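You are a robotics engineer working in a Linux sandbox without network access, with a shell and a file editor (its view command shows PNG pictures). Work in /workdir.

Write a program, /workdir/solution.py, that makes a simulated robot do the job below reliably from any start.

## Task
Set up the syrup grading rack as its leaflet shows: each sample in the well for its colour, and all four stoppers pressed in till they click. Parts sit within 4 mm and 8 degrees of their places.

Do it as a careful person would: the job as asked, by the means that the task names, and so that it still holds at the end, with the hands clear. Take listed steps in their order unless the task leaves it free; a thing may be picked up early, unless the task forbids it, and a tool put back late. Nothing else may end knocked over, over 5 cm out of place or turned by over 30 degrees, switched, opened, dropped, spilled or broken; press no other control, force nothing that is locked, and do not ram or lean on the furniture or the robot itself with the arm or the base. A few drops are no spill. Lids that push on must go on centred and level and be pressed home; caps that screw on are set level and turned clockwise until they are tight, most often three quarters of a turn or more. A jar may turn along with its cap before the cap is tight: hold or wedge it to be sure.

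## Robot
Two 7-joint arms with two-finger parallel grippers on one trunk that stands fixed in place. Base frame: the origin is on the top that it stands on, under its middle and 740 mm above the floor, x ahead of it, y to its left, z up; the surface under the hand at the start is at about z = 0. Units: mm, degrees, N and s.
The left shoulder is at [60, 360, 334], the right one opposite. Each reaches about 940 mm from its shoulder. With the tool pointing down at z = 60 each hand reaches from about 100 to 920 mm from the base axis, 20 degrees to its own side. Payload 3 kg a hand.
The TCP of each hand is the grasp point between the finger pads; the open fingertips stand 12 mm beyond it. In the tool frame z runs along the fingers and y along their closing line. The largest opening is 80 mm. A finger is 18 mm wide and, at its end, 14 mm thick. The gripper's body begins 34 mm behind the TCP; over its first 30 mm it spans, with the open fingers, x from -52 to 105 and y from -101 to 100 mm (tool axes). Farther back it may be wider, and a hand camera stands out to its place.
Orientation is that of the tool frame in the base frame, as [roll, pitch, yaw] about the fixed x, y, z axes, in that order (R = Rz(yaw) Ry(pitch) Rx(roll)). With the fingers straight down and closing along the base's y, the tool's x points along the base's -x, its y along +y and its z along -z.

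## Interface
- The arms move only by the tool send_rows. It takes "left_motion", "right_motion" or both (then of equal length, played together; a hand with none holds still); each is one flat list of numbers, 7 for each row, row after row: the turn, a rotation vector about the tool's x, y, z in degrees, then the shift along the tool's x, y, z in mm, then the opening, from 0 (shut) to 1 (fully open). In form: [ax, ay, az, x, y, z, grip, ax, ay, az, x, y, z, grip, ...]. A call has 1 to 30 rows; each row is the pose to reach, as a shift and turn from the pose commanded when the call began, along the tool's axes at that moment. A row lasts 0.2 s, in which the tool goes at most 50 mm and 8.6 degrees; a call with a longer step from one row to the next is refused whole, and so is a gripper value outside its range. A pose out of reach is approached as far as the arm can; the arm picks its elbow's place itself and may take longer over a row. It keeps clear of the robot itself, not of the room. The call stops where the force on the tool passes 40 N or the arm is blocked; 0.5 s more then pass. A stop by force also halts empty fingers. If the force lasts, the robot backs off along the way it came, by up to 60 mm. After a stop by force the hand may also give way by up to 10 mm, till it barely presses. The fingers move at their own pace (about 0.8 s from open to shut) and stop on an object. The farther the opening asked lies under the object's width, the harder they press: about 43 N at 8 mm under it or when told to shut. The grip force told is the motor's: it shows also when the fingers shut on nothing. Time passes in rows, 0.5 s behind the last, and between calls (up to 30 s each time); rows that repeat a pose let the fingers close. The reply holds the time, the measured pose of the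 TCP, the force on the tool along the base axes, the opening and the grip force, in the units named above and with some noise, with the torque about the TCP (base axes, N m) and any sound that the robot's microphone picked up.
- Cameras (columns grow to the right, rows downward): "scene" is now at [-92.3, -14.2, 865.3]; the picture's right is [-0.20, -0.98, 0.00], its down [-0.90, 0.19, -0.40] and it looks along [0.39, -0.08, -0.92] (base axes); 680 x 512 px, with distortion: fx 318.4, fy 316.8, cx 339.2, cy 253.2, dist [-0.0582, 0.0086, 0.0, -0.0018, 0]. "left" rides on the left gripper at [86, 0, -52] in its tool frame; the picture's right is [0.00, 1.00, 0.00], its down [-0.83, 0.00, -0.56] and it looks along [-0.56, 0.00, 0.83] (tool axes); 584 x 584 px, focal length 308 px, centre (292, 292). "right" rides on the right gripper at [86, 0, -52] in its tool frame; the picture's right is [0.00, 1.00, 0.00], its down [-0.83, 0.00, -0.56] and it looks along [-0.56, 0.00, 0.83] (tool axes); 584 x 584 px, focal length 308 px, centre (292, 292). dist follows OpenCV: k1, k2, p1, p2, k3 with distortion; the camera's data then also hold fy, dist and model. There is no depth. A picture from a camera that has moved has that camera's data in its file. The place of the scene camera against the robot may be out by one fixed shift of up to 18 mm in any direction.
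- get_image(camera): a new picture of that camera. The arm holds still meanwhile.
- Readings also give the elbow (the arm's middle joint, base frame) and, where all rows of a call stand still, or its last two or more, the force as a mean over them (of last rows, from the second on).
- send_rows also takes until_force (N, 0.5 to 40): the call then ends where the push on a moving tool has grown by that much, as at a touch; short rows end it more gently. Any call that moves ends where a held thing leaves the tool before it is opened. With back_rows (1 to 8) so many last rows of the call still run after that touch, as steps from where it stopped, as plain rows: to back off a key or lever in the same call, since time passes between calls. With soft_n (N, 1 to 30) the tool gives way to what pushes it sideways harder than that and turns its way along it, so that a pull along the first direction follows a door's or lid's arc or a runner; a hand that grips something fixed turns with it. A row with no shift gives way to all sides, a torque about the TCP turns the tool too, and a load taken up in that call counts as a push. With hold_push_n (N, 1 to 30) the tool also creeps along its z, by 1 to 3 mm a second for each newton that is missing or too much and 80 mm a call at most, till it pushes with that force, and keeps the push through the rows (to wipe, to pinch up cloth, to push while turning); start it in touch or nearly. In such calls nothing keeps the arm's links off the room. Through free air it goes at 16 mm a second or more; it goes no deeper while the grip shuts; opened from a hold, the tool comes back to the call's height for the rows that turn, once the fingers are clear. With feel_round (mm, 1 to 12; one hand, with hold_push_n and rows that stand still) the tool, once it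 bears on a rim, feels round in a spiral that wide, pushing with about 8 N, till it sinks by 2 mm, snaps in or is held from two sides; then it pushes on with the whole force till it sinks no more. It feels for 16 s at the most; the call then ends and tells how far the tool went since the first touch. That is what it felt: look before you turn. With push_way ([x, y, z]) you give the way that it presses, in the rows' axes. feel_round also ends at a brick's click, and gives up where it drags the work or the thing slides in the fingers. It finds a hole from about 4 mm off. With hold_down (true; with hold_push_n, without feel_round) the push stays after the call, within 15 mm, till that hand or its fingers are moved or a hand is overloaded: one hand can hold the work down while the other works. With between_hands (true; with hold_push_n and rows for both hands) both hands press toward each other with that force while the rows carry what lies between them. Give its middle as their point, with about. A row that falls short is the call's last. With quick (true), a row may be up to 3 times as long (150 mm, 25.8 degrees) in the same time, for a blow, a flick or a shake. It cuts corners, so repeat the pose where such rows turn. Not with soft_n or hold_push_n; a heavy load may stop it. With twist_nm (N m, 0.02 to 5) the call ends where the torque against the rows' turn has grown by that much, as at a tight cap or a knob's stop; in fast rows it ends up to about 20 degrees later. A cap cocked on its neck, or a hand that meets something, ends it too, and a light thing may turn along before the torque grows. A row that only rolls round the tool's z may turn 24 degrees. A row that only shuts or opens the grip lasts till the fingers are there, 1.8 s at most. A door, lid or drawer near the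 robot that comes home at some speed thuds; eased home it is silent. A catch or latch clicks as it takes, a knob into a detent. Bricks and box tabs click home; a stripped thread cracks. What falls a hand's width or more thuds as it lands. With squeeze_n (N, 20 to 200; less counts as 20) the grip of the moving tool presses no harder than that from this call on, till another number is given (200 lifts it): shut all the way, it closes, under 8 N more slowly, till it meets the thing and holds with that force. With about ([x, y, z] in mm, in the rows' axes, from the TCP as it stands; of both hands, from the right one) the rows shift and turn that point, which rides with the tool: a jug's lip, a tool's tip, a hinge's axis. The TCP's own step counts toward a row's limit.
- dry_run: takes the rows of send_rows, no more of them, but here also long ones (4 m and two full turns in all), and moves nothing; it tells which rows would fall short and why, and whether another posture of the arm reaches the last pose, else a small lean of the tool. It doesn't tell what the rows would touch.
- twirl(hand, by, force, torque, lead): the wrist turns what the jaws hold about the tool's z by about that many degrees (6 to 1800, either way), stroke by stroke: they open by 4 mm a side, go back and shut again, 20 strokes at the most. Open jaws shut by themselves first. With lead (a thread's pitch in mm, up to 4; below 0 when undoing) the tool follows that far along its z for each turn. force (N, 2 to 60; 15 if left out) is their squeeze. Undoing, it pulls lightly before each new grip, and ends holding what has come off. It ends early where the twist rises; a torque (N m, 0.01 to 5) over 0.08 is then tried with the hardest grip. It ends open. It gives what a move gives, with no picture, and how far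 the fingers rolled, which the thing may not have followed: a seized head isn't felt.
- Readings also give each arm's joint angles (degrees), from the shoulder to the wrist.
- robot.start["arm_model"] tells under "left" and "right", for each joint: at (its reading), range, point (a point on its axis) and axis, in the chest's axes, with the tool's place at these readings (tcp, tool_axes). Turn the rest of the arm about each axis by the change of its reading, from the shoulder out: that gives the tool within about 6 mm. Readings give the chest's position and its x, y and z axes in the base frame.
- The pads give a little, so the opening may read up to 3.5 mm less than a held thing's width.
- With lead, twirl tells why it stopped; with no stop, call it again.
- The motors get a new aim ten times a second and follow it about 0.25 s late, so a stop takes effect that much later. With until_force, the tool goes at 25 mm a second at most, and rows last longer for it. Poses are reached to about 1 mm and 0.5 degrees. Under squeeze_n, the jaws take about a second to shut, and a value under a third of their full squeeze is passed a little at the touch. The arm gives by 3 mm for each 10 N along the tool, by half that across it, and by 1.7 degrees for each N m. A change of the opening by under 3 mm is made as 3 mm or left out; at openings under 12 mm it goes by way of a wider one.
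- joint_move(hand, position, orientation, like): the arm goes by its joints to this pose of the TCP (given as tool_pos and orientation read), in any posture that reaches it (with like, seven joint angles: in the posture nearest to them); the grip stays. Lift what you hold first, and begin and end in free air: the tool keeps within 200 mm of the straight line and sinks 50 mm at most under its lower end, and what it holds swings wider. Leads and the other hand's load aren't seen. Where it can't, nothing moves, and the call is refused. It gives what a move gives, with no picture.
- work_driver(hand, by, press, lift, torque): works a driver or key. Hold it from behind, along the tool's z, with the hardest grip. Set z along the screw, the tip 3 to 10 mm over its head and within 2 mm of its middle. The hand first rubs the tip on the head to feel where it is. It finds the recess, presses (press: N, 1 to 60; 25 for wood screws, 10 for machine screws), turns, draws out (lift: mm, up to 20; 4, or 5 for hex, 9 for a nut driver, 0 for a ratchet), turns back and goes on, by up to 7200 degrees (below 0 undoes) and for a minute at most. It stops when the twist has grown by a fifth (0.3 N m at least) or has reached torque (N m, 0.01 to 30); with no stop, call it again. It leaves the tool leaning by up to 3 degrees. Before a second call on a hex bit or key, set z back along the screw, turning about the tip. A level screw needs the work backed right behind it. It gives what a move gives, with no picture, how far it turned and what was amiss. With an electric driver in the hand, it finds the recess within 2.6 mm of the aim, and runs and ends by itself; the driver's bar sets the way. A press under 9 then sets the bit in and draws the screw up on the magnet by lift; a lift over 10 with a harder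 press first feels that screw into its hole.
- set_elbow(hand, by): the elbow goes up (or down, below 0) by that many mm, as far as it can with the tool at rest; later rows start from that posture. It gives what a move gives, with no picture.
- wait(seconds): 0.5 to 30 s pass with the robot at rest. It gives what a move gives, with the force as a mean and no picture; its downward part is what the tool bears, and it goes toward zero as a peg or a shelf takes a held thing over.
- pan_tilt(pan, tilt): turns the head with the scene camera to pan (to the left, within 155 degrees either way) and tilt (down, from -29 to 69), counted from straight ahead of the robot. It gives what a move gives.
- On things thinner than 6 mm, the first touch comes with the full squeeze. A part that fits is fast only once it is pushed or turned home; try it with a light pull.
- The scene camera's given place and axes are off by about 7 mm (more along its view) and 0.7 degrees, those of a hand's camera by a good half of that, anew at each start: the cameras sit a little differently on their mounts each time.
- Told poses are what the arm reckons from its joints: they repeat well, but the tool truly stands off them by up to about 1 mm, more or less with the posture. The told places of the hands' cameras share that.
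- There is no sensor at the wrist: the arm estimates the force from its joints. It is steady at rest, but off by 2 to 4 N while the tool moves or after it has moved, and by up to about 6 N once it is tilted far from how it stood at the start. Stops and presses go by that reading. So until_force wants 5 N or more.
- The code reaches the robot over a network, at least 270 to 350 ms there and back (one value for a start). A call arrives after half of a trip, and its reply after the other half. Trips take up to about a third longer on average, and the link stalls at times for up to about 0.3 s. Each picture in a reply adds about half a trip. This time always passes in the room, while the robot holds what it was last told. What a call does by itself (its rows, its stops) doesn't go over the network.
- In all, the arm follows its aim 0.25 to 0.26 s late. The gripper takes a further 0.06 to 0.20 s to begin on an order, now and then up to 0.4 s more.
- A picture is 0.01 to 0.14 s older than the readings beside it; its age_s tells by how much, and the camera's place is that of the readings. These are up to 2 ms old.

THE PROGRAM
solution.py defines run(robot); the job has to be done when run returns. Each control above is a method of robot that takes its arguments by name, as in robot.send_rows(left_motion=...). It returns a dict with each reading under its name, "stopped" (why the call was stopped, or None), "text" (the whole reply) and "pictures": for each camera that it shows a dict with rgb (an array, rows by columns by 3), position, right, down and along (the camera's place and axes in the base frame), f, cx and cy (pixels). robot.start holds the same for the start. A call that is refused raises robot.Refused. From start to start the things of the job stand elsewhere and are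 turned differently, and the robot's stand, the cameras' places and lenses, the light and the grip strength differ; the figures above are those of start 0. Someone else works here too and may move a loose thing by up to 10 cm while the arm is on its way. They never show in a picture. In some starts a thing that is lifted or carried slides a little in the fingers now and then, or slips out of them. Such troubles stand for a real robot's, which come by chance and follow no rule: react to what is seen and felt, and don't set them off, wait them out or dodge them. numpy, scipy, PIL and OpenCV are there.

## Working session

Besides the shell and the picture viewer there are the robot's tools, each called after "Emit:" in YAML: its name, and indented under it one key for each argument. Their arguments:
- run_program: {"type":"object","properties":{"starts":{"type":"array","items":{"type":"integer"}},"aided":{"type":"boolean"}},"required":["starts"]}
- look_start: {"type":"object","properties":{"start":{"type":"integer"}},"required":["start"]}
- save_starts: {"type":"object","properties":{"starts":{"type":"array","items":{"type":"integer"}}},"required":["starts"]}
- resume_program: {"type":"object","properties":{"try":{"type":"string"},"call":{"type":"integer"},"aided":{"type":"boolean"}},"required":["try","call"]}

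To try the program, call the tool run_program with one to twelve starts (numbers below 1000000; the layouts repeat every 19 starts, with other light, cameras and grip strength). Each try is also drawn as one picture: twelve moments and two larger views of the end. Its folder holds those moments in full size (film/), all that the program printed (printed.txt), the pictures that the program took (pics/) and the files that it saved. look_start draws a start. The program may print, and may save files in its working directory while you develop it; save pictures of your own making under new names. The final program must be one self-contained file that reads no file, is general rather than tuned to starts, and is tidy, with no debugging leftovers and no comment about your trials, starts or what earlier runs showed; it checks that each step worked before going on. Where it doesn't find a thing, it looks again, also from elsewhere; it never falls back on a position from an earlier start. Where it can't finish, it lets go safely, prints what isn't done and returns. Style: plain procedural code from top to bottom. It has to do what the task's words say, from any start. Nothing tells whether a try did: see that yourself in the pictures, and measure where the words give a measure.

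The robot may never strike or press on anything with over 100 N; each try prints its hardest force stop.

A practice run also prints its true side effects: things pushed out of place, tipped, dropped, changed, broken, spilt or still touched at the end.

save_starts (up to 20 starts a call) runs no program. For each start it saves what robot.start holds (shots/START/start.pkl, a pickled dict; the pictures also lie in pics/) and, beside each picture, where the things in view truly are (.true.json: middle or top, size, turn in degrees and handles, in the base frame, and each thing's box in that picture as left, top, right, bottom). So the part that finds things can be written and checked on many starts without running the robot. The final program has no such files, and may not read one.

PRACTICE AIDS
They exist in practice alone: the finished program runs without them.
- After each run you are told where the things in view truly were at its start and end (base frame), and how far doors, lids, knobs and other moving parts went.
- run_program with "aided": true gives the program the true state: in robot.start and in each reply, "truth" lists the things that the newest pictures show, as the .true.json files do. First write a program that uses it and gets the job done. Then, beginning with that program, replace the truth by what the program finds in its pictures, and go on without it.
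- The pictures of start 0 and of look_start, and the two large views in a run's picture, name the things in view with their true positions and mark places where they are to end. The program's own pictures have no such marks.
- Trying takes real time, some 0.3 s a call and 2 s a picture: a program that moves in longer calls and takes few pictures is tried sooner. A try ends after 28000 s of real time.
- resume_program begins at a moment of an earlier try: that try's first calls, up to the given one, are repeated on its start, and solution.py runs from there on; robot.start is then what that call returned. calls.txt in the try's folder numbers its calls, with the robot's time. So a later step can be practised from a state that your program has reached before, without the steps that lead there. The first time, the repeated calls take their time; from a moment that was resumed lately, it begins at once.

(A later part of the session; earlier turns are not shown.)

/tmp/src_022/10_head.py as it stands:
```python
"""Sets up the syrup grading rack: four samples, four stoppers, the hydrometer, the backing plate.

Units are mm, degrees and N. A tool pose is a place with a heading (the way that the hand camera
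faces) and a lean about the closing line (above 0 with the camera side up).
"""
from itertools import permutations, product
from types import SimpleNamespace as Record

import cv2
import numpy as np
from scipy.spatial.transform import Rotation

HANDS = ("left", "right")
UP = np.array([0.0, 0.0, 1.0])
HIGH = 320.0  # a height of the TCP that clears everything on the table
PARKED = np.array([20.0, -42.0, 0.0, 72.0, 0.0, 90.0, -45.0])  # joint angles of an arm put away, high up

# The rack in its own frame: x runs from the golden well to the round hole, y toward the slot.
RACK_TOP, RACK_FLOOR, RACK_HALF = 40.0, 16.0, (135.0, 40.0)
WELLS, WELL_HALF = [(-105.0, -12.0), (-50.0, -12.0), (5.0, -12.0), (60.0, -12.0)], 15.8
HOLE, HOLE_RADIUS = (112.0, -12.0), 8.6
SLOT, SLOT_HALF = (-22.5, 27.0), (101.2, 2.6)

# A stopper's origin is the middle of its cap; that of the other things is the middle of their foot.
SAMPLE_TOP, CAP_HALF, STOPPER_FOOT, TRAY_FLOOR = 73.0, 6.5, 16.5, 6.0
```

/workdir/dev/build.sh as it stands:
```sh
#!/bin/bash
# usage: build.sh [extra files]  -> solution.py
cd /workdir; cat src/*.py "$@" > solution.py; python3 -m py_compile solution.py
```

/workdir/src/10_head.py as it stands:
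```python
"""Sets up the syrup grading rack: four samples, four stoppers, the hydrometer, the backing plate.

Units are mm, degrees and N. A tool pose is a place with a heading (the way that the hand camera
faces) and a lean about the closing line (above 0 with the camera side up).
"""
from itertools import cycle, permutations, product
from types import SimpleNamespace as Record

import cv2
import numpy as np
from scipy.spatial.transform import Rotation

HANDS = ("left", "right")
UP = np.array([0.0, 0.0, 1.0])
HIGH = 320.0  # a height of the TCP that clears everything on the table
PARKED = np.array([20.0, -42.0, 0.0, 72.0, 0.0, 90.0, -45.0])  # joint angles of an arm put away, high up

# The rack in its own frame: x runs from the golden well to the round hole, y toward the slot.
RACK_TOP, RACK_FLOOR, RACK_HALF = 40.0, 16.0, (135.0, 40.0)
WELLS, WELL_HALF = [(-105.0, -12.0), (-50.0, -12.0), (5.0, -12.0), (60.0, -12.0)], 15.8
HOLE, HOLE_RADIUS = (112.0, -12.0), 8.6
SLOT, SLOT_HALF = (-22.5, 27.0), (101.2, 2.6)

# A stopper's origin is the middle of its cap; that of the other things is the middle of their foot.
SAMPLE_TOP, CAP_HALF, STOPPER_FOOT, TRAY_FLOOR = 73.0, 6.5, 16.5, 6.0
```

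```bash
cd /workdir && ls && wc -l src/*.py dev/* && cat dev/build.sh && cat src/10_head.py src/20_geom.py src/25_shapes.py
```

```text
__pycache__
dev
pics
runs
shots
solution.py
src
start0
     26 src/10_head.py
     74 src/20_geom.py
     98 src/25_shapes.py
    335 src/30_motion.py
     91 src/40_views.py
    158 src/45_fit.py
     78 src/50_rack.py
    225 src/55_find.py
    255 src/60_plan.py
    223 src/70_stock.py
    325 src/80_job.py
     29 dev/base0.py
      3 dev/build.sh
      4 dev/ed.py
     52 dev/lib.py
     21 dev/m1.py
     47 dev/m2.py
     31 dev/m3.py
      0 dev/mounts
     37 dev/run_lib.py
     12 dev/sheet.py
     11 dev/t.py
     14 dev/t_cal.py
     19 dev/t_find.py
     21 dev/t_over.py
     10 dev/t_plan.py
     40 dev/t_plate.py
     15 dev/t_spot.py
     10 dev/t_stop.py
      3 dev/tr.sh
     20 dev/truthlib.py
      3 dev/ts.sh
     57 dev/x_collect.py
     16 dev/x_drop.py
     83 dev/x_log.py
     53 dev/x_manip1.py
    116 dev/x_manip2.py
     27 dev/x_probe.py
     27 dev/x_survey.py
     24 dev/x_test1.py
     35 dev/x_test2.py
     39 dev/x_test3.py
     26 dev/x_test4.py
   2793 totalwc: dev/mounts: Is a directory
```

```bash
cd /workdir && cat src/30_motion.py src/40_views.py
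```

```text
# ---------------------------------------------------------------- arms

class Setback(Exception):
    """A step didn't work out as planned."""


def camera_of(picture):
    axes = np.array([picture["right"], picture["down"], picture["along"]], float).T
    return np.array(picture["position"], float), Rotation.from_matrix(axes).as_matrix()


def new_arm(start, hand):
    model, chest = start["arm_model"][hand], np.array(start["chest position"])
    axes = unit(np.array(model["axis"], float))
    cross = np.array([np.cross(np.eye(3), axis) for axis in axes])
    points = np.array(model["point"], float) + chest
    place, tool = np.array(start[hand + "_tool_pos"], float), turn("xyz", start[hand + "_orientation"])
    eye, camera = camera_of(start["pictures"][hand])
    arm = Record(hand=hand, side=1 if hand == "left" else -1, zero=np.array(model["at"], float),
                  limits=np.array(model["range"], float), points=points, axes=axes, cross=cross,
                  shoulder=points[0] * [1, 1, 0], tcp=np.array(model["tcp"], float) + chest,
                  tool=Rotation.from_matrix(np.array(model["tool_axes"], float).T).as_matrix(),
                  eye=tool.T @ (eye - place), camera=tool.T @ camera,
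                  opening=80.0, load=None, mount=np.zeros(6), heading=None, parked=False)
    arm.at_rest = parked_points(arm)
    return arm


def forward(arm, joints):
    """The tool's place and axes, and each joint's point and axis, at these joint angles."""
    angles = np.radians(joints - arm.zero)[:, None, None]
    steps = np.eye(3) + np.sin(angles) * arm.cross + (1 - np.cos(angles)) * (arm.cross @ arm.cross)
    rotation, shift, points, axes = np.eye(3), np.zeros(3), np.empty((7, 3)), np.empty((7, 3))
    for i in range(7):
        points[i], axes[i] = rotation @ arm.points[i] + shift, rotation @ arm.axes[i]
        rotation = rotation @ steps[i]
        shift = points[i] - rotation @ arm.points[i]
    return rotation @ arm.tcp + shift, rotation @ arm.tool, points, axes


def joints_toward(arm, joints, pose):
    """The joint angles nearest to these that reach a pose close by, as the arm itself picks them."""
    goal = tool_axes(pose[3], pose[4])
    for _ in range(3):
        tcp, tool, hinges, axes = forward(arm, joints)
        skew = goal @ tool.T - tool @ goal.T
        error = np.r_[(pose[:3] - tcp) / 300, skew[2, 1] / 2, skew[0, 2] / 2, skew[1, 0] / 2]
        jacobian = np.vstack([np.cross(axes, tcp - hinges).T / 300, axes.T])
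        joints = joints + np.degrees(jacobian.T @ np.linalg.solve(jacobian @ jacobian.T + 1e-4 * np.eye(6), error))
    return joints, length(error) < 0.01


def spare_range(arm, joints):
    """Degrees left to the nearest joint limit, or to a straight elbow."""
    return min(np.minimum(joints - arm.limits[:, 0], arm.limits[:, 1] - joints).min(), joints[3] - 36)


def links_clear(arm, joints, points):
    hinges = forward(arm, joints)[2]
    forearm = hinges[3] + np.linspace(0, 1, 7)[:, None] * (hinges[4] - hinges[3])
    tall = points[points[:, 2] > forearm[:, 2].min() - 85]
    return forearm[:, 2].min() > 90 and length(tall[:, None] - forearm).min(initial=99) > 70


def posture_after(arm, joints, poses, points):
    """The joint angles after these poses, or None where a joint runs out or the forearm meets something."""
    for pose in poses:
        before = joints
        joints, reached = joints_toward(arm, joints, pose)
        if not reached or spare_range(arm, joints) < 2 or np.abs(joints - before).max() > 35 \
                or not links_clear(arm, joints, points):
            return None
    return joints


def natural_joints(arm, pose):
    """The posture with the elbow up that reaches a pose, or None."""
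    pose = headings_for(arm, pose)
    facing = bearing(pose[:3] - arm.shoulder)
    joints = np.array([-arm.side * facing, 15, 0, 130, 0, 35, arm.side * (pose[3] - facing)])
    start = np.r_[forward(arm, joints)[0], pose[3], 0]
    for share in np.linspace(0, 1, 7)[1:]:
        joints, reached = joints_toward(arm, joints, start + share * (pose - start))
    return joints if reached and spare_range(arm, joints) > 3 else None


def tool_now(job, arm):
    return np.array(job.now[arm.hand + "_tool_pos"], float), turn("xyz", job.now[arm.hand + "_orientation"])


def joints_now(job, arm):
    return np.array(job.now[arm.hand + "_joint angles"], float)


def width_now(job, arm):
    return job.now[arm.hand + "_grip_width"]


def pose_now(job, arm, near=None):
    """The measured pose as (x, y, z, heading, lean), the heading counted on through whole turns."""
    place, axes = tool_now(job, arm)
    near = arm.heading if near is None else near
    near = bearing(place - arm.shoulder) + arm.side * joints_now(job, arm)[6] if near is None else near
    heading = near + wrap(bearing(axes[:, 1]) - 90 - near)
    return np.r_[place, heading, np.degrees(np.arctan2(axes[2, 0], -axes[2, 2]))]


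def shifted(pose, shift):
    return pose + np.r_[shift, 0, 0]


def leg(start, end, pace=40.0):
    """Poses from start to end that begin and end gently, at most pace mm apart."""
    change = end - start
    rows = max(length(change[:3]) / pace, length(change[3:]) / 7.5)
    count = int(np.ceil(rows * 1.2)) + (rows > 1)
    weights = np.minimum(1.0, 0.5 * np.minimum(np.arange(count) + 1, count - np.arange(count)))
    return [start + share * change for share in np.cumsum(weights) / weights.sum()] if count else [end]


def route(arm, start, end, height, timing):
    """Up to a height, across while keeping off the shoulder, and down. The hand turns early, on the way or late."""
    top = max(height, start[2], end[2])
    first, last = np.r_[start[:2], top, start[3:]], np.r_[end[:2], top, end[3:]]
    middle = {"early": np.r_[first[:3], last[3:]], "late": np.r_[last[:3], first[3:]]}.get(timing)
    stops = [start, first, last, end] if middle is None else [start, first, middle, last, end]
    poses = []
    for a, b in zip(stops, stops[1:]):
        if np.abs(a - b).max() < 0.05:
            continue
        near = [min(length(pose[:2] - arm.shoulder[:2]), 350.0) for pose in (a, b)]
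        for pose in leg(a, b, 36.0):
            share = length(pose[:2] - a[:2]) / max(length(b[:2] - a[:2]), 1e-6)
            out = pose[:2] - arm.shoulder[:2]
            pose[:2] += unit(out) * max(0.0, near[0] + share * (near[1] - near[0]) - length(out))
            before = poses[-1] if poses else start
            poses += list(np.linspace(before, pose, 2 + int(length(pose[:3] - before[:3]) / 42))[1:])
    return poses or [end]


def headings_for(arm, pose):
    """The pose with its heading put into the range of the arm's last joint."""
    facing = bearing(pose[:3] - arm.shoulder)
    middle = facing + arm.side * arm.limits[6].mean()
    return np.r_[pose[:3], middle + wrap(pose[3] - middle), pose[4]]


def gap_at(boxes, pose, points):
    return box_gap(boxes, pose[:3], tool_axes(pose[3], pose[4]), points)


def find_route(arm, joints, start, end, points, boxes):
    """The lowest route that the joints can follow and that clears everything: (poses, joints at its end)."""
    end = headings_for(arm, end)
    under = -min((corners(*box) @ tool_axes(0, lean)[2]).min() for box in boxes for lean in (start[4], end[4]))
    near = length(end[:2] - start[:2]) < 100 and abs(end[3] - start[3]) < 30
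    for clear in (30.0, 65.0, 90.0, 120.0, 150.0, 210.0, 300.0)[0 if near else 2:]:
        for timing in ("along", "late", "early"):
            poses = route(arm, start, end, clear + max(under, 12.0), timing)
            crossing = [pose for pose in poses
                        if min(np.abs(pose - other)[[0, 1, 3, 4]].max() for other in (start, end)) > 1]
            if all(gap_at(boxes, pose, points) > 14 for pose in crossing):
                reached = posture_after(arm, joints, poses, points)
                if reached is not None:
                    return poses, reached
    return None, None


def rows_for(job, arm, poses):
    place, axes = tool_now(job, arm)
    rows = [np.r_[spin_of(axes.T @ tool_axes(pose[3], pose[4])), axes.T @ (pose[:3] - place), arm.opening / 80]
            for pose in poses]
    return {arm.hand + "_motion": [float(value) for value in np.concatenate(rows)]}


def send(job, arm, poses, **options):
    """Plays poses in one call and returns why it was stopped, if it was."""
    try:
        job.now = job.robot.send_rows(**rows_for(job, arm, poses), **options)
    except job.robot.Refused as refusal:
        raise Setback(f"a move of the {arm.hand} arm was refused: {refusal}")
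    job.clicked |= "snap" in job.now["text"]
    arm.heading, arm.parked = pose_now(job, arm, poses[len(poses) // 2][3])[3], False
    return job.now["stopped"]


def follow(job, arm, poses):
    """Plays a path through free air."""
    calls = -(-len(poses) // 22)
    for part in np.array_split(np.array(poses), calls):
        stopped = send(job, arm, list(part))
        if stopped or length(tool_now(job, arm)[0] - part[-1][:3]) > 6:
            raise Setback(f"the {arm.hand} arm didn't get to {part[-1].round()} ({stopped})")


def go_straight(job, arm, pose, pace=40.0):
    follow(job, arm, leg(pose_now(job, arm), pose, pace))


def reachable(job, arm, poses):
    """Asks the robot whether the arm gets through these poses from where it is."""
    steps = unit(np.diff([pose_now(job, arm), *poses], axis=0))
    bends = np.r_[length(np.diff(steps, axis=0)), 9.0] + 0.1 * (np.arange(len(poses)) % 6 == 5)
    keep = np.sort(np.argsort(-bends)[:30])
    try:
        return "fall short" not in job.robot.dry_run(**rows_for(job, arm, [poses[i] for i in keep]))["text"]
    except job.robot.Refused:
        return False


def load_box(hold):
    cloud = CLOUDS[hold.thing.kind] @ hold.axes.T + hold.origin
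    return np.array([[cloud.min(0), cloud.max(0)]])


def carried_boxes(arm):
    """The hand's boxes, and one round its load."""
    if arm.load is None:
        return hand_boxes(max(arm.opening, 30.0))
    return np.concatenate([hand_boxes(max(arm.load.width, 30.0)), load_box(arm.load)])


def at_height(pose, height):
    return np.r_[pose[:2], height, pose[3:]]


def rise(job, arm, height):
    """Straight up, as far as the arm gets."""
    pose = pose_now(job, arm)
    if pose[2] < height - 2:
        send(job, arm, leg(pose, at_height(pose, height)))


def swing_is_clear(job, arm, start, end):
    points, boxes = obstacles(job, arm), hand_boxes(80.0)
    for share in np.linspace(0, 1, 16)[1:]:
        joints = start + share * (end - start)
        tcp, tool = forward(arm, joints)[:2]
        if tcp[2] < 200 or box_gap(boxes, tcp, tool, points) < 20 or not links_clear(arm, joints, points):
            return False
    return True


def joint_move(job, arm, joints):
    tcp, tool = forward(arm, joints)[:2]
    orientation = Rotation.from_matrix(tool).as_euler("xyz", degrees=True)
    try:
        job.now = job.robot.joint_move(hand=arm.hand, position=tcp.tolist(), orientation=orientation.tolist(),
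                                       like=joints.tolist())
    except job.robot.Refused as refusal:
        raise Setback(f"the {arm.hand} arm can't swing to {tcp.round()}: {refusal}")
    arm.heading, arm.parked = None, False
    if job.now["stopped"]:
        raise Setback(f"the {arm.hand} arm was stopped in a swing: {job.now['stopped']}")


def swing(job, arm, joints):
    """Takes the empty hand by the joints to a posture high over the table."""
    for height in (HIGH, HIGH + 70, HIGH + 140):
        rise(job, arm, height)
        if swing_is_clear(job, arm, joints_now(job, arm), joints):
            break
    start = joints_now(job, arm)
    try:
        joint_move(job, arm, joints)
    except Setback:
        if job.now["stopped"]:
            raise
        for share in (0.33, 0.67, 1.0):
            joint_move(job, arm, start + share * (joints - start))


def swung(job, arm, joints):
    """Swings the arm to a posture and tells if the robot had a way there."""
    try:
        swing(job, arm, joints)
    except Setback:
        if job.now["stopped"]:
            raise
        return False
    return True


def park(job, arm):
    """Puts the arm away over its own shoulder."""
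    if not arm.parked:
        swing(job, arm, PARKED)
        arm.parked = True


def make_room(job, arm):
    for other in job.arms:
        if other is not arm:
            park(job, other)


def posture_above(job, arm, pose, joints):
    """The posture high over a pose from which the arm comes down to it with these joint angles."""
    pose = headings_for(arm, pose)
    points, boxes = obstacles(job, arm), hand_boxes(30.0)
    for height in (HIGH, HIGH - 50, HIGH - 100):
        poses = leg(pose, at_height(pose, max(height, pose[2])))
        above = posture_after(arm, joints, poses, points)
        if above is not None and gap_at(boxes, poses[-1], points) > 25:
            return above
    return None


def travel(job, arm, pose):
    """Brings the hand to a pose over whatever stands about."""
    points = obstacles(job, arm)
    poses, _ = find_route(arm, joints_now(job, arm), pose_now(job, arm), pose, points, carried_boxes(arm))
    if poses is None:
        raise Setback(f"the {arm.hand} arm has no way to {pose.round()}")
    follow(job, arm, poses)


def reach(job, arm, pose):
    """Brings the empty hand to a pose, in a natural posture."""
    make_room(job, arm)
    joints = natural_joints(arm, pose)
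    above = None if joints is None else posture_above(job, arm, pose, joints)
    if above is None:
        raise Setback(f"the {arm.hand} arm can't reach {pose.round()}")
    poses, after = find_route(arm, joints_now(job, arm), pose_now(job, arm), pose, obstacles(job, arm), carried_boxes(arm))
    if poses is None or np.abs(after - joints).max() > 25:
        swing(job, arm, above)
        poses = leg(pose_now(job, arm), headings_for(arm, pose))
    follow(job, arm, poses)


def set_opening(job, arm, opening):
    arm.opening = opening
    job.now = job.robot.send_rows(**{arm.hand + "_motion": [0.0] * 6 + [opening / 80]})

# ---------------------------------------------------------------- pictures

def view_of(picture, arm, place, axes, opening):
    """A hand camera's picture, with the tool's pose when it was taken."""
    eye, camera = camera_of(picture)
    rgb = cv2.GaussianBlur(np.asarray(picture["rgb"], np.float32), (0, 0), 0.7)
    view = Record(arm=arm, told=(eye, camera), focal=float(picture["f"]), rgb=rgb, place=place, tool=axes,
                  opening=opening, centre=np.array([picture["cx"], picture["cy"]]) - 0.5)
    aim(view, arm.mount)
    return view


def aim(view, mount):
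    """Sets the camera's true place and axes from the error of its mount."""
    eye, camera = view.told
    view.eye, view.axes, view.free = eye + camera @ mount[:3], camera @ spin(mount[3:]), None


def look(job, arm):
    picture = job.robot.get_image(camera=arm.hand)["pictures"][arm.hand]
    return view_of(picture, arm, *tool_now(job, arm), width_now(job, arm))


def project(view, points):
    local = (points - view.eye) @ view.axes
    return view.focal * local[..., :2] / np.maximum(local[..., 2:], 3.0) + view.centre


def sample(image, pixels):
    """Values of an image at pixels in an array of any shape; 0 outside it."""
    flat = pixels.reshape(-1, 2).astype(np.float32)
    padded = np.vstack([flat, np.zeros((-len(flat) % 1024, 2), np.float32)]).reshape(-1, 1024, 2)
    values = cv2.remap(image, padded, None, cv2.INTER_LINEAR)
    return values.reshape((-1,) + image.shape[2:])[:len(flat)].reshape(pixels.shape[:-1] + image.shape[2:])


def blot(mask, view, vertices, margin):
    """Clears the pixels of a mask that a convex body covers."""
    hull = cv2.convexHull(np.clip(project(view, vertices), -4000, 4000).round().astype(np.int32))
    cv2.fillConvexPoly(mask, hull, 0)
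    cv2.polylines(mask, [hull], True, 0, 2 * margin + 1)


def free_pixels(view):
    """1 where the hand doesn't hide the room."""
    if view.free is None:
        view.free = np.pad(np.ones(np.subtract(view.rgb.shape[:2], 4), np.uint8), 2)
        for box in hand_boxes(view.opening)[:7]:
            blot(view.free, view, corners(*box) @ view.tool.T + view.place, 3 if view.arm.mount.any() else 16)
    return view.free


def plan_grid(low, high, pitch):
    """Points of a level grid, x along the columns."""
    xs, ys = (np.arange(a, b + 0.01, pitch) for a, b in zip(low, high))
    return np.stack([*np.meshgrid(xs, ys), np.zeros((len(ys), len(xs)))], -1)


def from_above(view, image, points):
    """An image laid out on a grid of points, and where it is valid."""
    pixels = project(view, points)
    return sample(image, pixels), sample(free_pixels(view), pixels) > 0


def find_edges(view, marks, reach, free):
    """The strongest edge within reach pixels across each mark: its pixel, normal and contrast, and if it's in sight."""
    pixels = project(view, marks[:, :3])
    along = unit(project(view, marks[:, :3] + 0.5 * marks[:, 3:6]) - pixels)
    normals, steps = along[:, ::-1] * [1, -1], np.arange(-reach - 1, reach + 1.1, 0.5)
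    line = pixels[:, None] + normals[:, None] * steps[:, None]
    colours = sum(sample(view.rgb, line + shift * along[:, None]) for shift in (-1, 0, 1)) / 3
    slope = length(colours[:, 2:] - colours[:, :-2]) / np.sqrt(colours[:, 1:-1].mean(-1) + 30)
    before, here, after = slope[:, :-2], slope[:, 1:-1], slope[:, 2:]
    peaks = here * (here >= before) * (here > after) / (1 + (steps[2:-2] / reach) ** 2)
    index, best = np.arange(len(marks)), peaks.argmax(1)
    before, here, after = before[index, best], here[index, best], after[index, best]
    offsets = steps[2:-2][best] + 0.25 * np.clip((before - after) / np.minimum(before - 2 * here + after, -1e-6), -1, 1)
    visible = (sample(free, pixels) > 0) & ((marks[:, :3] - view.eye) @ view.axes[:, 2] > 20)
    return pixels + normals * offsets[:, None], normals, here * (peaks[index, best] > 0), visible


def solve(misfit, state, start, spread, scale, rounds=3):
    """Lessens errors in pixels, heeding those over the scale less, with a state that is expected near its start."""
    for _ in range(rounds):
        errors = misfit(state)
        slopes = np.array([misfit(state + step) - errors for step in 0.01 * np.eye(len(state))]) / 0.01
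        weighted = slopes / (1 + (errors / scale) ** 2)
        state = state - np.linalg.solve(weighted @ slopes.T + np.diag(spread ** -2.0),
                                        weighted @ errors + (state - start) / spread ** 2)
    return state
```

```bash
cd /workdir && cat dev/build.sh && cat src/10_head.py src/20_geom.py src/25_shapes.py src/45_fit.py
```

```text
#!/bin/bash
# usage: build.sh [extra files]  -> solution.py
cd /workdir; cat src/*.py "$@" > solution.py; python3 -m py_compile solution.py
"""Sets up the syrup grading rack: four samples, four stoppers, the hydrometer, the backing plate.

Units are mm, degrees and N. A tool pose is a place with a heading (the way that the hand camera
faces) and a lean about the closing line (above 0 with the camera side up).
"""
from itertools import cycle, permutations, product
from types import SimpleNamespace as Record

import cv2
import numpy as np
from scipy.spatial.transform import Rotation

HANDS = ("left", "right")
UP = np.array([0.0, 0.0, 1.0])
HIGH = 320.0  # a height of the TCP that clears everything on the table
PARKED = np.array([20.0, -42.0, 0.0, 72.0, 0.0, 90.0, -45.0])  # joint angles of an arm put away, high up

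# The rack in its own frame: x runs from the golden well to the round hole, y toward the slot.
RACK_TOP, RACK_FLOOR, RACK_HALF = 40.0, 16.0, (135.0, 40.0)
WELLS, WELL_HALF = [(-105.0, -12.0), (-50.0, -12.0), (5.0, -12.0), (60.0, -12.0)], 15.8
HOLE, HOLE_RADIUS = (112.0, -12.0), 8.6
SLOT, SLOT_HALF = (-22.5, 27.0), (101.2, 2.6)

# A stopper's origin is the middle of its cap; that of the other things is the middle of their foot.
SAMPLE_TOP, CAP_HALF, STOPPER_FOOT, TRAY_FLOOR = 73.0, 6.5, 16.5, 6.0


# ---------------------------------------------------------------- geometry

def turn(axis, degrees):
    return Rotation.from_euler(axis, degrees, degrees=True).as_matrix()


def spin(vector):
    return Rotation.from_rotvec(vector, degrees=True).as_matrix()


def spin_of(matrix):
    return Rotation.from_matrix(matrix).as_rotvec(degrees=True)


def tool_axes(heading, lean):
    return turn("z", heading) @ turn("y", 180.0 + lean)


def wrap(angle, period=360.0):
    return (angle + period / 2) % period - period / 2


def length(vector):
    return np.linalg.norm(vector, axis=-1)


def unit(vector):
    return vector / np.maximum(length(vector), 1e-9)[..., None]


def bearing(vector):
    return np.degrees(np.arctan2(vector[..., 1], vector[..., 0]))


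def way(degrees):
    angle = np.radians(degrees)
    return np.stack([np.cos(angle), np.sin(angle), 0 * angle], -1)


def placed(pose, points):
    """Points of a level thing with the pose (x, y, z, yaw), in the base frame."""
    return np.asarray(points, float) @ turn("z", pose[3]).T + pose[:3]


def corners(low, high):
    return np.array([[x, y, z] for x in (low[0], high[0]) for y in (low[1], high[1])
                     for z in (low[2], high[2])], float)


def line_marks(start, end, count):
    """Marks along an edge: rows of a point and the edge's direction there."""
    start, end = np.array(start, float), np.array(end, float)
    share = (np.arange(count)[:, None] + 0.5) / count
    return np.hstack([start + share * (end - start), np.tile(unit(end - start), (count, 1))])


def ring_marks(x, y, z, radius, count):
    angles = (np.arange(count) + 0.5) * 360.0 / count
    return np.hstack([radius * way(angles) + [x, y, z], way(angles + 90)])


def frame_marks(x, y, z, half_x, half_y, pitch, inset=1.5):
    """Marks round a level rectangle, counter-clockwise."""
    sides = []
    for angle, out, half in ((0, half_x, half_y), (90, half_y, half_x), (180, half_x, half_y), (270, half_y, half_x)):
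        middle, along = np.array([x, y, z]) + out * way(angle), (half - inset) * way(angle + 90)
        sides.append(line_marks(middle - along, middle + along, max(2, int(2 * half / pitch))))
    return np.vstack(sides)


def moved_marks(marks, axes, origin):
    return np.hstack([marks[:, :3] @ axes.T + origin, marks[:, 3:6] @ axes.T])


# ---------------------------------------------------------------- things

def lathe(profile, count=24):
    """Vertices of a body of revolution from (radius, z) pairs."""
    return np.vstack([radius * way(np.arange(count) * 360.0 / count) + z * UP for radius, z in profile])


def skin(low, high, pitch):
    """Points all over the faces of a box."""
    ticks = [np.linspace(a, b, max(2, int((b - a) / pitch) + 2)) for a, b in zip(low, high)]
    grid = np.stack(np.meshgrid(*ticks), -1).reshape(-1, 3)
    return grid[((grid == low) | (grid == high)).any(1)]


def rod(radius, low, high, pitch=5.0, count=12):
    return lathe([(radius, z) for z in np.linspace(low, high, int((high - low) / pitch) + 2)], count)


def leaflet_face():
    across, up = np.meshgrid(np.linspace(-210, 210, 43), np.linspace(0, 1, 29))
    return np.stack([across, 123 * up, 265 * up], -1).reshape(-1, 3)


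def tray_points():
    rim = frame_marks(0, -3, 12, 114, 99, 5, 0)[:, :3]
    sockets = [lathe([(11, 14)], 8) + [x, -63, 0] for x in (-72, -24, 24, 72)]
    clips = [skin((x - 12, 55, 6), (x + 12, 75, 20), 8) for x in (-70, 70)]
    return np.vstack([rim, rim - [0, 0, 6], rod(12, 6, 30)] + sockets + clips)


CLOUDS = {
    "rack": skin((-137, -42, 0), (137, 42, RACK_TOP), 8),
    "sample": np.vstack([skin((-15, -15, 0), (15, 15, 54), 6), rod(9.8, 57, 73), [[0, 0, 73]]]),
    "stopper": np.vstack([rod(11.5, -6.5, 6.5), rod(5.5, -16.5, -9, count=6), [[0, 0, 6.5]]]),
    "hydrometer": np.vstack([rod(8, 0, 62, count=8), rod(4, 66, 131, 4, 4)]),
    "plate": skin((-100, -2, 0), (100, 2, 90), 7),
    "leaflet": leaflet_face(),
    "tray": tray_points(),
}


def new_thing(kind, origin, axes=np.eye(3)):
    return Record(kind=kind, origin=np.array(origin, float), axes=axes, well=0, in_rack=False, pressed=False, home=False)


def cloud_of(thing):
    return CLOUDS[thing.kind] @ thing.axes.T + thing.origin


def obstacles(job, arm, without=None):
    """Points on everything that is known to stand in an arm's way."""
    load = arm.load and arm.load.thing
    clouds = [cloud_of(thing) for thing in job.things if thing is not without and thing is not load]
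    return np.vstack(clouds + [job.clutter, job.body] + [other.at_rest for other in job.arms if other is not arm])


def hand_boxes(opening):
    """The hand as boxes (low, high) in the tool frame: fingers, body, lead, camera and wrist."""
    boxes = []
    for half_x, inner, outer, low, high in ((9.5, 0, 15, -6, 12), (10, 2, 21, -18, -6), (11, 6, 27, -34, -18)):
        boxes.append([(-half_x, opening / 2 + inner, low), (half_x, opening / 2 + outer, high)])
        boxes.append([(-half_x, -opening / 2 - outer, low), (half_x, -opening / 2 - inner, high)])
    boxes += [[(-23, -102, -60), (23, 102, -34)], [(-32, -102, -150), (32, 102, -60)],
              [(-53, -17, -97), (-23, 17, -48)], [(23, -9, -106), (80, 9, -70)],
              [(70, -17, -97), (110, 17, -48)], [(-46, -46, -260), (46, 46, -100)]]
    return np.array(boxes, float)


GUARD = np.array([[(-57.0, -20.0, -97.0), (0.0, 20.0, -34.0)]])  # what the robot adds to the hand to guard itself


def box_gap(boxes, origin, axes, points, table=2.0):
    """The least distance (up to 30) from boxes that ride with a tool to the points; below 0 if they meet the table."""
    middle, half = boxes.mean(1), (boxes[:, 1] - boxes[:, 0]) / 2
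    if (origin[2] + middle @ axes[2] - half @ np.abs(axes[2])).min() < table:
        return -1.0
    local = (points - origin) @ axes
    local = local[((local > boxes[:, 0].min(0) - 30) & (local < boxes[:, 1].max(0) + 30)).all(1)]
    out = np.abs(local[:, None] - middle) - half
    return (length(np.maximum(out, 0)) + np.minimum(out.max(-1), 0)).min(initial=30.0)


def robot_points(arms):
    """The arms' feet and columns with the margin that the robot keeps from them, and the foot of the mast."""
    foot = lathe([(90 if 55 < z < 125 else 86, z) for z in range(0, 140, 12)], 48)
    column = lathe([(84, z) for z in range(150, 280, 16)], 32)
    return np.vstack([foot + arm.shoulder + [9, -4 * arm.side, 0] for arm in arms]
                     + [column + arm.shoulder for arm in arms] + [skin((-90, -60, 0), (80, 60, 120), 15)])


def parked_points(arm):
    """The shoulder and the upper arm of a parked arm."""
    _, _, hinges, axes = forward(arm, PARKED)
    ball = lathe([(62 * np.cos(angle), 62 * np.sin(angle)) for angle in np.linspace(-1.3, 1.3, 7)], 14)
    middles = [hinges[1] + along * axes[1] for along in (-68, -34, 0, 34, 68)]
    middles += [hinges[1] + share * (hinges[3] - hinges[1]) for share in (0.2, 0.4, 0.6)]
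    return np.vstack([ball + middle for middle in middles])

# ---------------------------------------------------------------- fitting shapes to pictures

def facing(marks, normal):
    return np.hstack([marks, np.tile(normal, (len(marks), 1))])


def sample_shape():
    square = np.vstack([9.95 * 2 ** 0.5 * way(45.0 + angle) + 5 * way(angle + np.linspace(0, 90, 5))
                        for angle in (0, 90, 180, 270)])
    body = np.vstack([square + 2.5 * UP, square + 50.4 * UP, lathe([(9.6, 61)])])
    shoulder = [facing(line_marks(15.1 * way(angle) - 10 * way(angle + 90) + 50.4 * UP,
                                  15.1 * way(angle) + 10 * way(angle + 90) + 50.4 * UP, 10), way(angle) + 0.1 * UP)
                for angle in (0.0, 90.0, 180.0, 270.0)]
    rings = [facing(ring_marks(0, 0, SAMPLE_TOP, radius, 24), UP) for radius in (9.6, 7.1)]
    return Record(parts=[body, lathe([(9.6, 61), (9.6, SAMPLE_TOP)])], creases=np.vstack(shoulder + rings))


def stopper_shape():
    rings = [facing(ring_marks(0, 0, z, radius, count), np.sign(z) * UP)
             for radius, z, count in ((10.05, CAP_HALF, 20), (10.55, -7.0, 14), (5.0, -STOPPER_FOOT, 10))]
    return Record(parts=[lathe([(10.55, -7), (11.6, 0), (11.35, 3.6), (10.05, CAP_HALF)]),
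                         lathe([(6, -CAP_HALF), (5, -STOPPER_FOOT)], 16)], creases=np.vstack(rings))


def rack_marks():
    wells = [frame_marks(x, y, RACK_TOP, WELL_HALF, WELL_HALF, 4, 2.5) for x, y in WELLS]
    return np.vstack(wells + [ring_marks(*HOLE, RACK_TOP, HOLE_RADIUS, 20), frame_marks(*SLOT, RACK_TOP, *SLOT_HALF, 6),
                              frame_marks(0, 0, RACK_TOP, *RACK_HALF, 7, 4)])


SHAPES = {
    "sample": sample_shape(),
    "stopper": stopper_shape(),
    "hydrometer": Record(parts=[lathe([(6.5, 0), (8, 10), (8, 59), (3.7, 68)], 16),
                                lathe([(3.7, 68), (3.7, 129), (2, 131)], 16)], creases=np.zeros((0, 9))),
    "plate": Record(parts=[corners((-100, -2, 0), (100, 2, 90))], creases=np.zeros((0, 9))),
    "rack": Record(parts=[corners((-135, -40, 0), (135, 40, RACK_TOP))], creases=facing(rack_marks(), UP)),
    "leaflet": Record(parts=[np.array([[x, y, z] for x in (-210, 210) for y, z in ((0, 0), (123, 265))], float)],
                      creases=np.zeros((0, 9))),
}


def parts_of(thing):
    return [part @ thing.axes.T + thing.origin for part in SHAPES[thing.kind].parts]


def marks_of(view, thing):
    """The outlines and creases that a thing shows to a camera, in the thing's own frame."""
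    shape, eye = SHAPES[thing.kind], (view.eye - thing.origin) @ thing.axes
    marks = [shape.creases[((eye - shape.creases[:, :3]) * shape.creases[:, 6:]).sum(1) > 0, :6]]
    nearer = []
    for part in sorted(shape.parts * (thing.kind != "rack"), key=lambda part: length(part.mean(0) - eye)):
        pixels = project(view, part @ thing.axes.T + thing.origin)
        order = cv2.convexHull(pixels.astype(np.float32), returnPoints=False).ravel()
        sides, run = np.roll(part[order], -1, 0) - part[order], length(np.roll(pixels[order], -1, 0) - pixels[order])
        ends = np.cumsum(np.minimum(run, 800) + 1e-6)
        stops = np.linspace(0, ends[-1], int(np.clip(ends[-1] / 3, 16, 40 + ends[-1] / 10)), endpoint=False) + 1e-7
        index = np.searchsorted(ends, stops)
        share = 1 - (ends[index] - stops) / (np.minimum(run, 800) + 1e-6)[index]
        outline = np.hstack([part[order][index] + share[:, None] * sides[index], unit(sides[index])])
        for hull in nearer:
            shown = project(view, outline[:, :3] @ thing.axes.T + thing.origin)
            outline = outline[[cv2.pointPolygonTest(hull, tuple(pixel), True) < -1 for pixel in shown.tolist()]]
        marks.append(outline)
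        nearer.append(pixels[order].astype(np.float32))
    return np.vstack(marks)


def middle_of(thing):
    points = np.vstack(parts_of(thing))
    return (points.min(0) + points.max(0)) / 2


def blot_thing(mask, view, thing, above=0.0):
    """Clears the pixels of a mask that a thing covers with what it has above a height."""
    for part in parts_of(thing) if thing.kind in SHAPES else []:
        if part[:, 2].max() > above and ((part - view.eye) @ view.axes[:, 2]).min() > 5:
            blot(mask, view, np.maximum(part, [-np.inf, -np.inf, above]), 2)


def sights_of(thing, views, others):
    """The pictures that show a thing, each with a mask that is 1 where neither the hand nor other things hide it."""
    middle, sights = middle_of(thing), []
    clouds = [(other, cloud_of(other)) for other in others if other is not thing]
    nearest = [(other, cloud[length(cloud - middle).argmin()]) for other, cloud in clouds]
    for view in views:
        if (middle - view.eye) @ view.axes[:, 2] > 30 and sample(free_pixels(view), project(view, cloud_of(thing))).any():
            free = free_pixels(view).copy()
            for other, point in nearest:
                if thing.kind == "rack" or (view.eye - point) @ (point - middle) > 0:
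                    blot_thing(free, view, other, RACK_TOP * (thing.kind == "rack"))
            sights.append((view, free))
    return sights


def plain_sights(thing, views, others, share):
    """The sights that show at least this share of a thing."""
    return [(view, free) for view, free in sights_of(thing, views, others)
            if sample(free, project(view, cloud_of(thing))).mean() > share]


def cap_match(stopper, view, free):
    """How well the dark red pixels round a stopper match its cap, from -1 to 1; NaN where much of the cap is hidden."""
    zoom = 2 * length(stopper.origin - view.eye) / view.focal
    middle, ticks = project(view, stopper.origin), (np.arange(81) - 40) / zoom
    pixels = middle + np.stack(np.meshgrid(ticks, ticks), -1)
    shown = sample(free, pixels) > 0
    cap, plug = (cv2.convexHull(((project(view, part) - middle) * zoom + 40).round().astype(np.int32))
                 for part in parts_of(stopper))
    expected = cv2.fillConvexPoly(np.zeros((81, 81), np.uint8), cap, 1)
    if (view.eye - stopper.origin) @ stopper.axes[:, 2] < -CAP_HALF:
        cv2.fillConvexPoly(expected, plug, 0)
    if (shown * expected).sum() <= 0.5 * expected.sum():
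        return np.nan
    cue = np.log(sample(view.rgb, pixels)[shown] + 10) @ [1.0, -2.5, 1.0]
    cue = np.clip(cue, *np.percentile(cue, (40, 82)))
    return np.mean((cue - cue.mean()) * expected[shown]) / (cue.std() * expected[shown].std() + 1e-6)


def fit(thing, sights, spread, reaches, frame=None, floor=-np.inf):
    """A copy of a thing, moved so that its edges over a floor meet those in the pictures.

    The spread tells how far it may be off: shifts and turns along its own axes or a frame's. The reaches are in mm.
    The copy's support is the share of its edges that each picture confirms, its score that of all together.
    """
    found, state, spread = Record(**vars(thing)), np.zeros(6), np.array(spread, float)
    frame = thing.axes if frame is None else frame

    def pose(state):
        return spin(frame @ state[3:]) @ thing.axes, thing.origin + frame @ state[:3]

    def errors_in(edge, axes, origin):
        return ((project(edge.view, edge.points @ axes.T + origin) - edge.pixels) * edge.normals).sum(1)

    def misfit(state):
        axes, origin = pose(state)
        return np.concatenate([errors_in(edge, axes, origin) * edge.weights for edge in edges] + [[]])

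    for reach in (*reaches, 0.0):
        edges = []
        for view, free in sights:
            marks = marks_of(view, found)
            in_room, pixels_per_mm = moved_marks(marks, found.axes, found.origin), view.focal / length(found.origin - view.eye)
            pixels, normals, contrast, visible = find_edges(view, in_room, max(2.0, round(reach * pixels_per_mm)), free)
            visible &= in_room[:, 2] > floor
            edges.append(Record(view=view, points=marks[visible, :3], pixels=pixels[visible], normals=normals[visible],
                                weights=np.clip(contrast[visible] - 0.25, 0, 1), slack=0.8 + 0.25 * pixels_per_mm))
        if reach:
            state = solve(misfit, state, np.zeros(6), spread, 0.5 + reach * 0.4, 2)
            found.axes, found.origin = pose(state)
    confirmed = [edge.weights * np.exp(-(errors_in(edge, *pose(state)) / edge.slack) ** 2) for edge in edges]
    found.support = np.array([values.sum() / (len(values) + 5) for values in confirmed])
    found.score = sum(map(np.sum, confirmed)) / (sum(map(len, confirmed)) + 10)
    if thing.kind == "stopper":
        matches = np.array([cap_match(found, *sight) for sight in sights])
        found.score = (found.score + np.nansum(matches) / (np.isfinite(matches).sum() + 0.1)) / 2
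    return found
```

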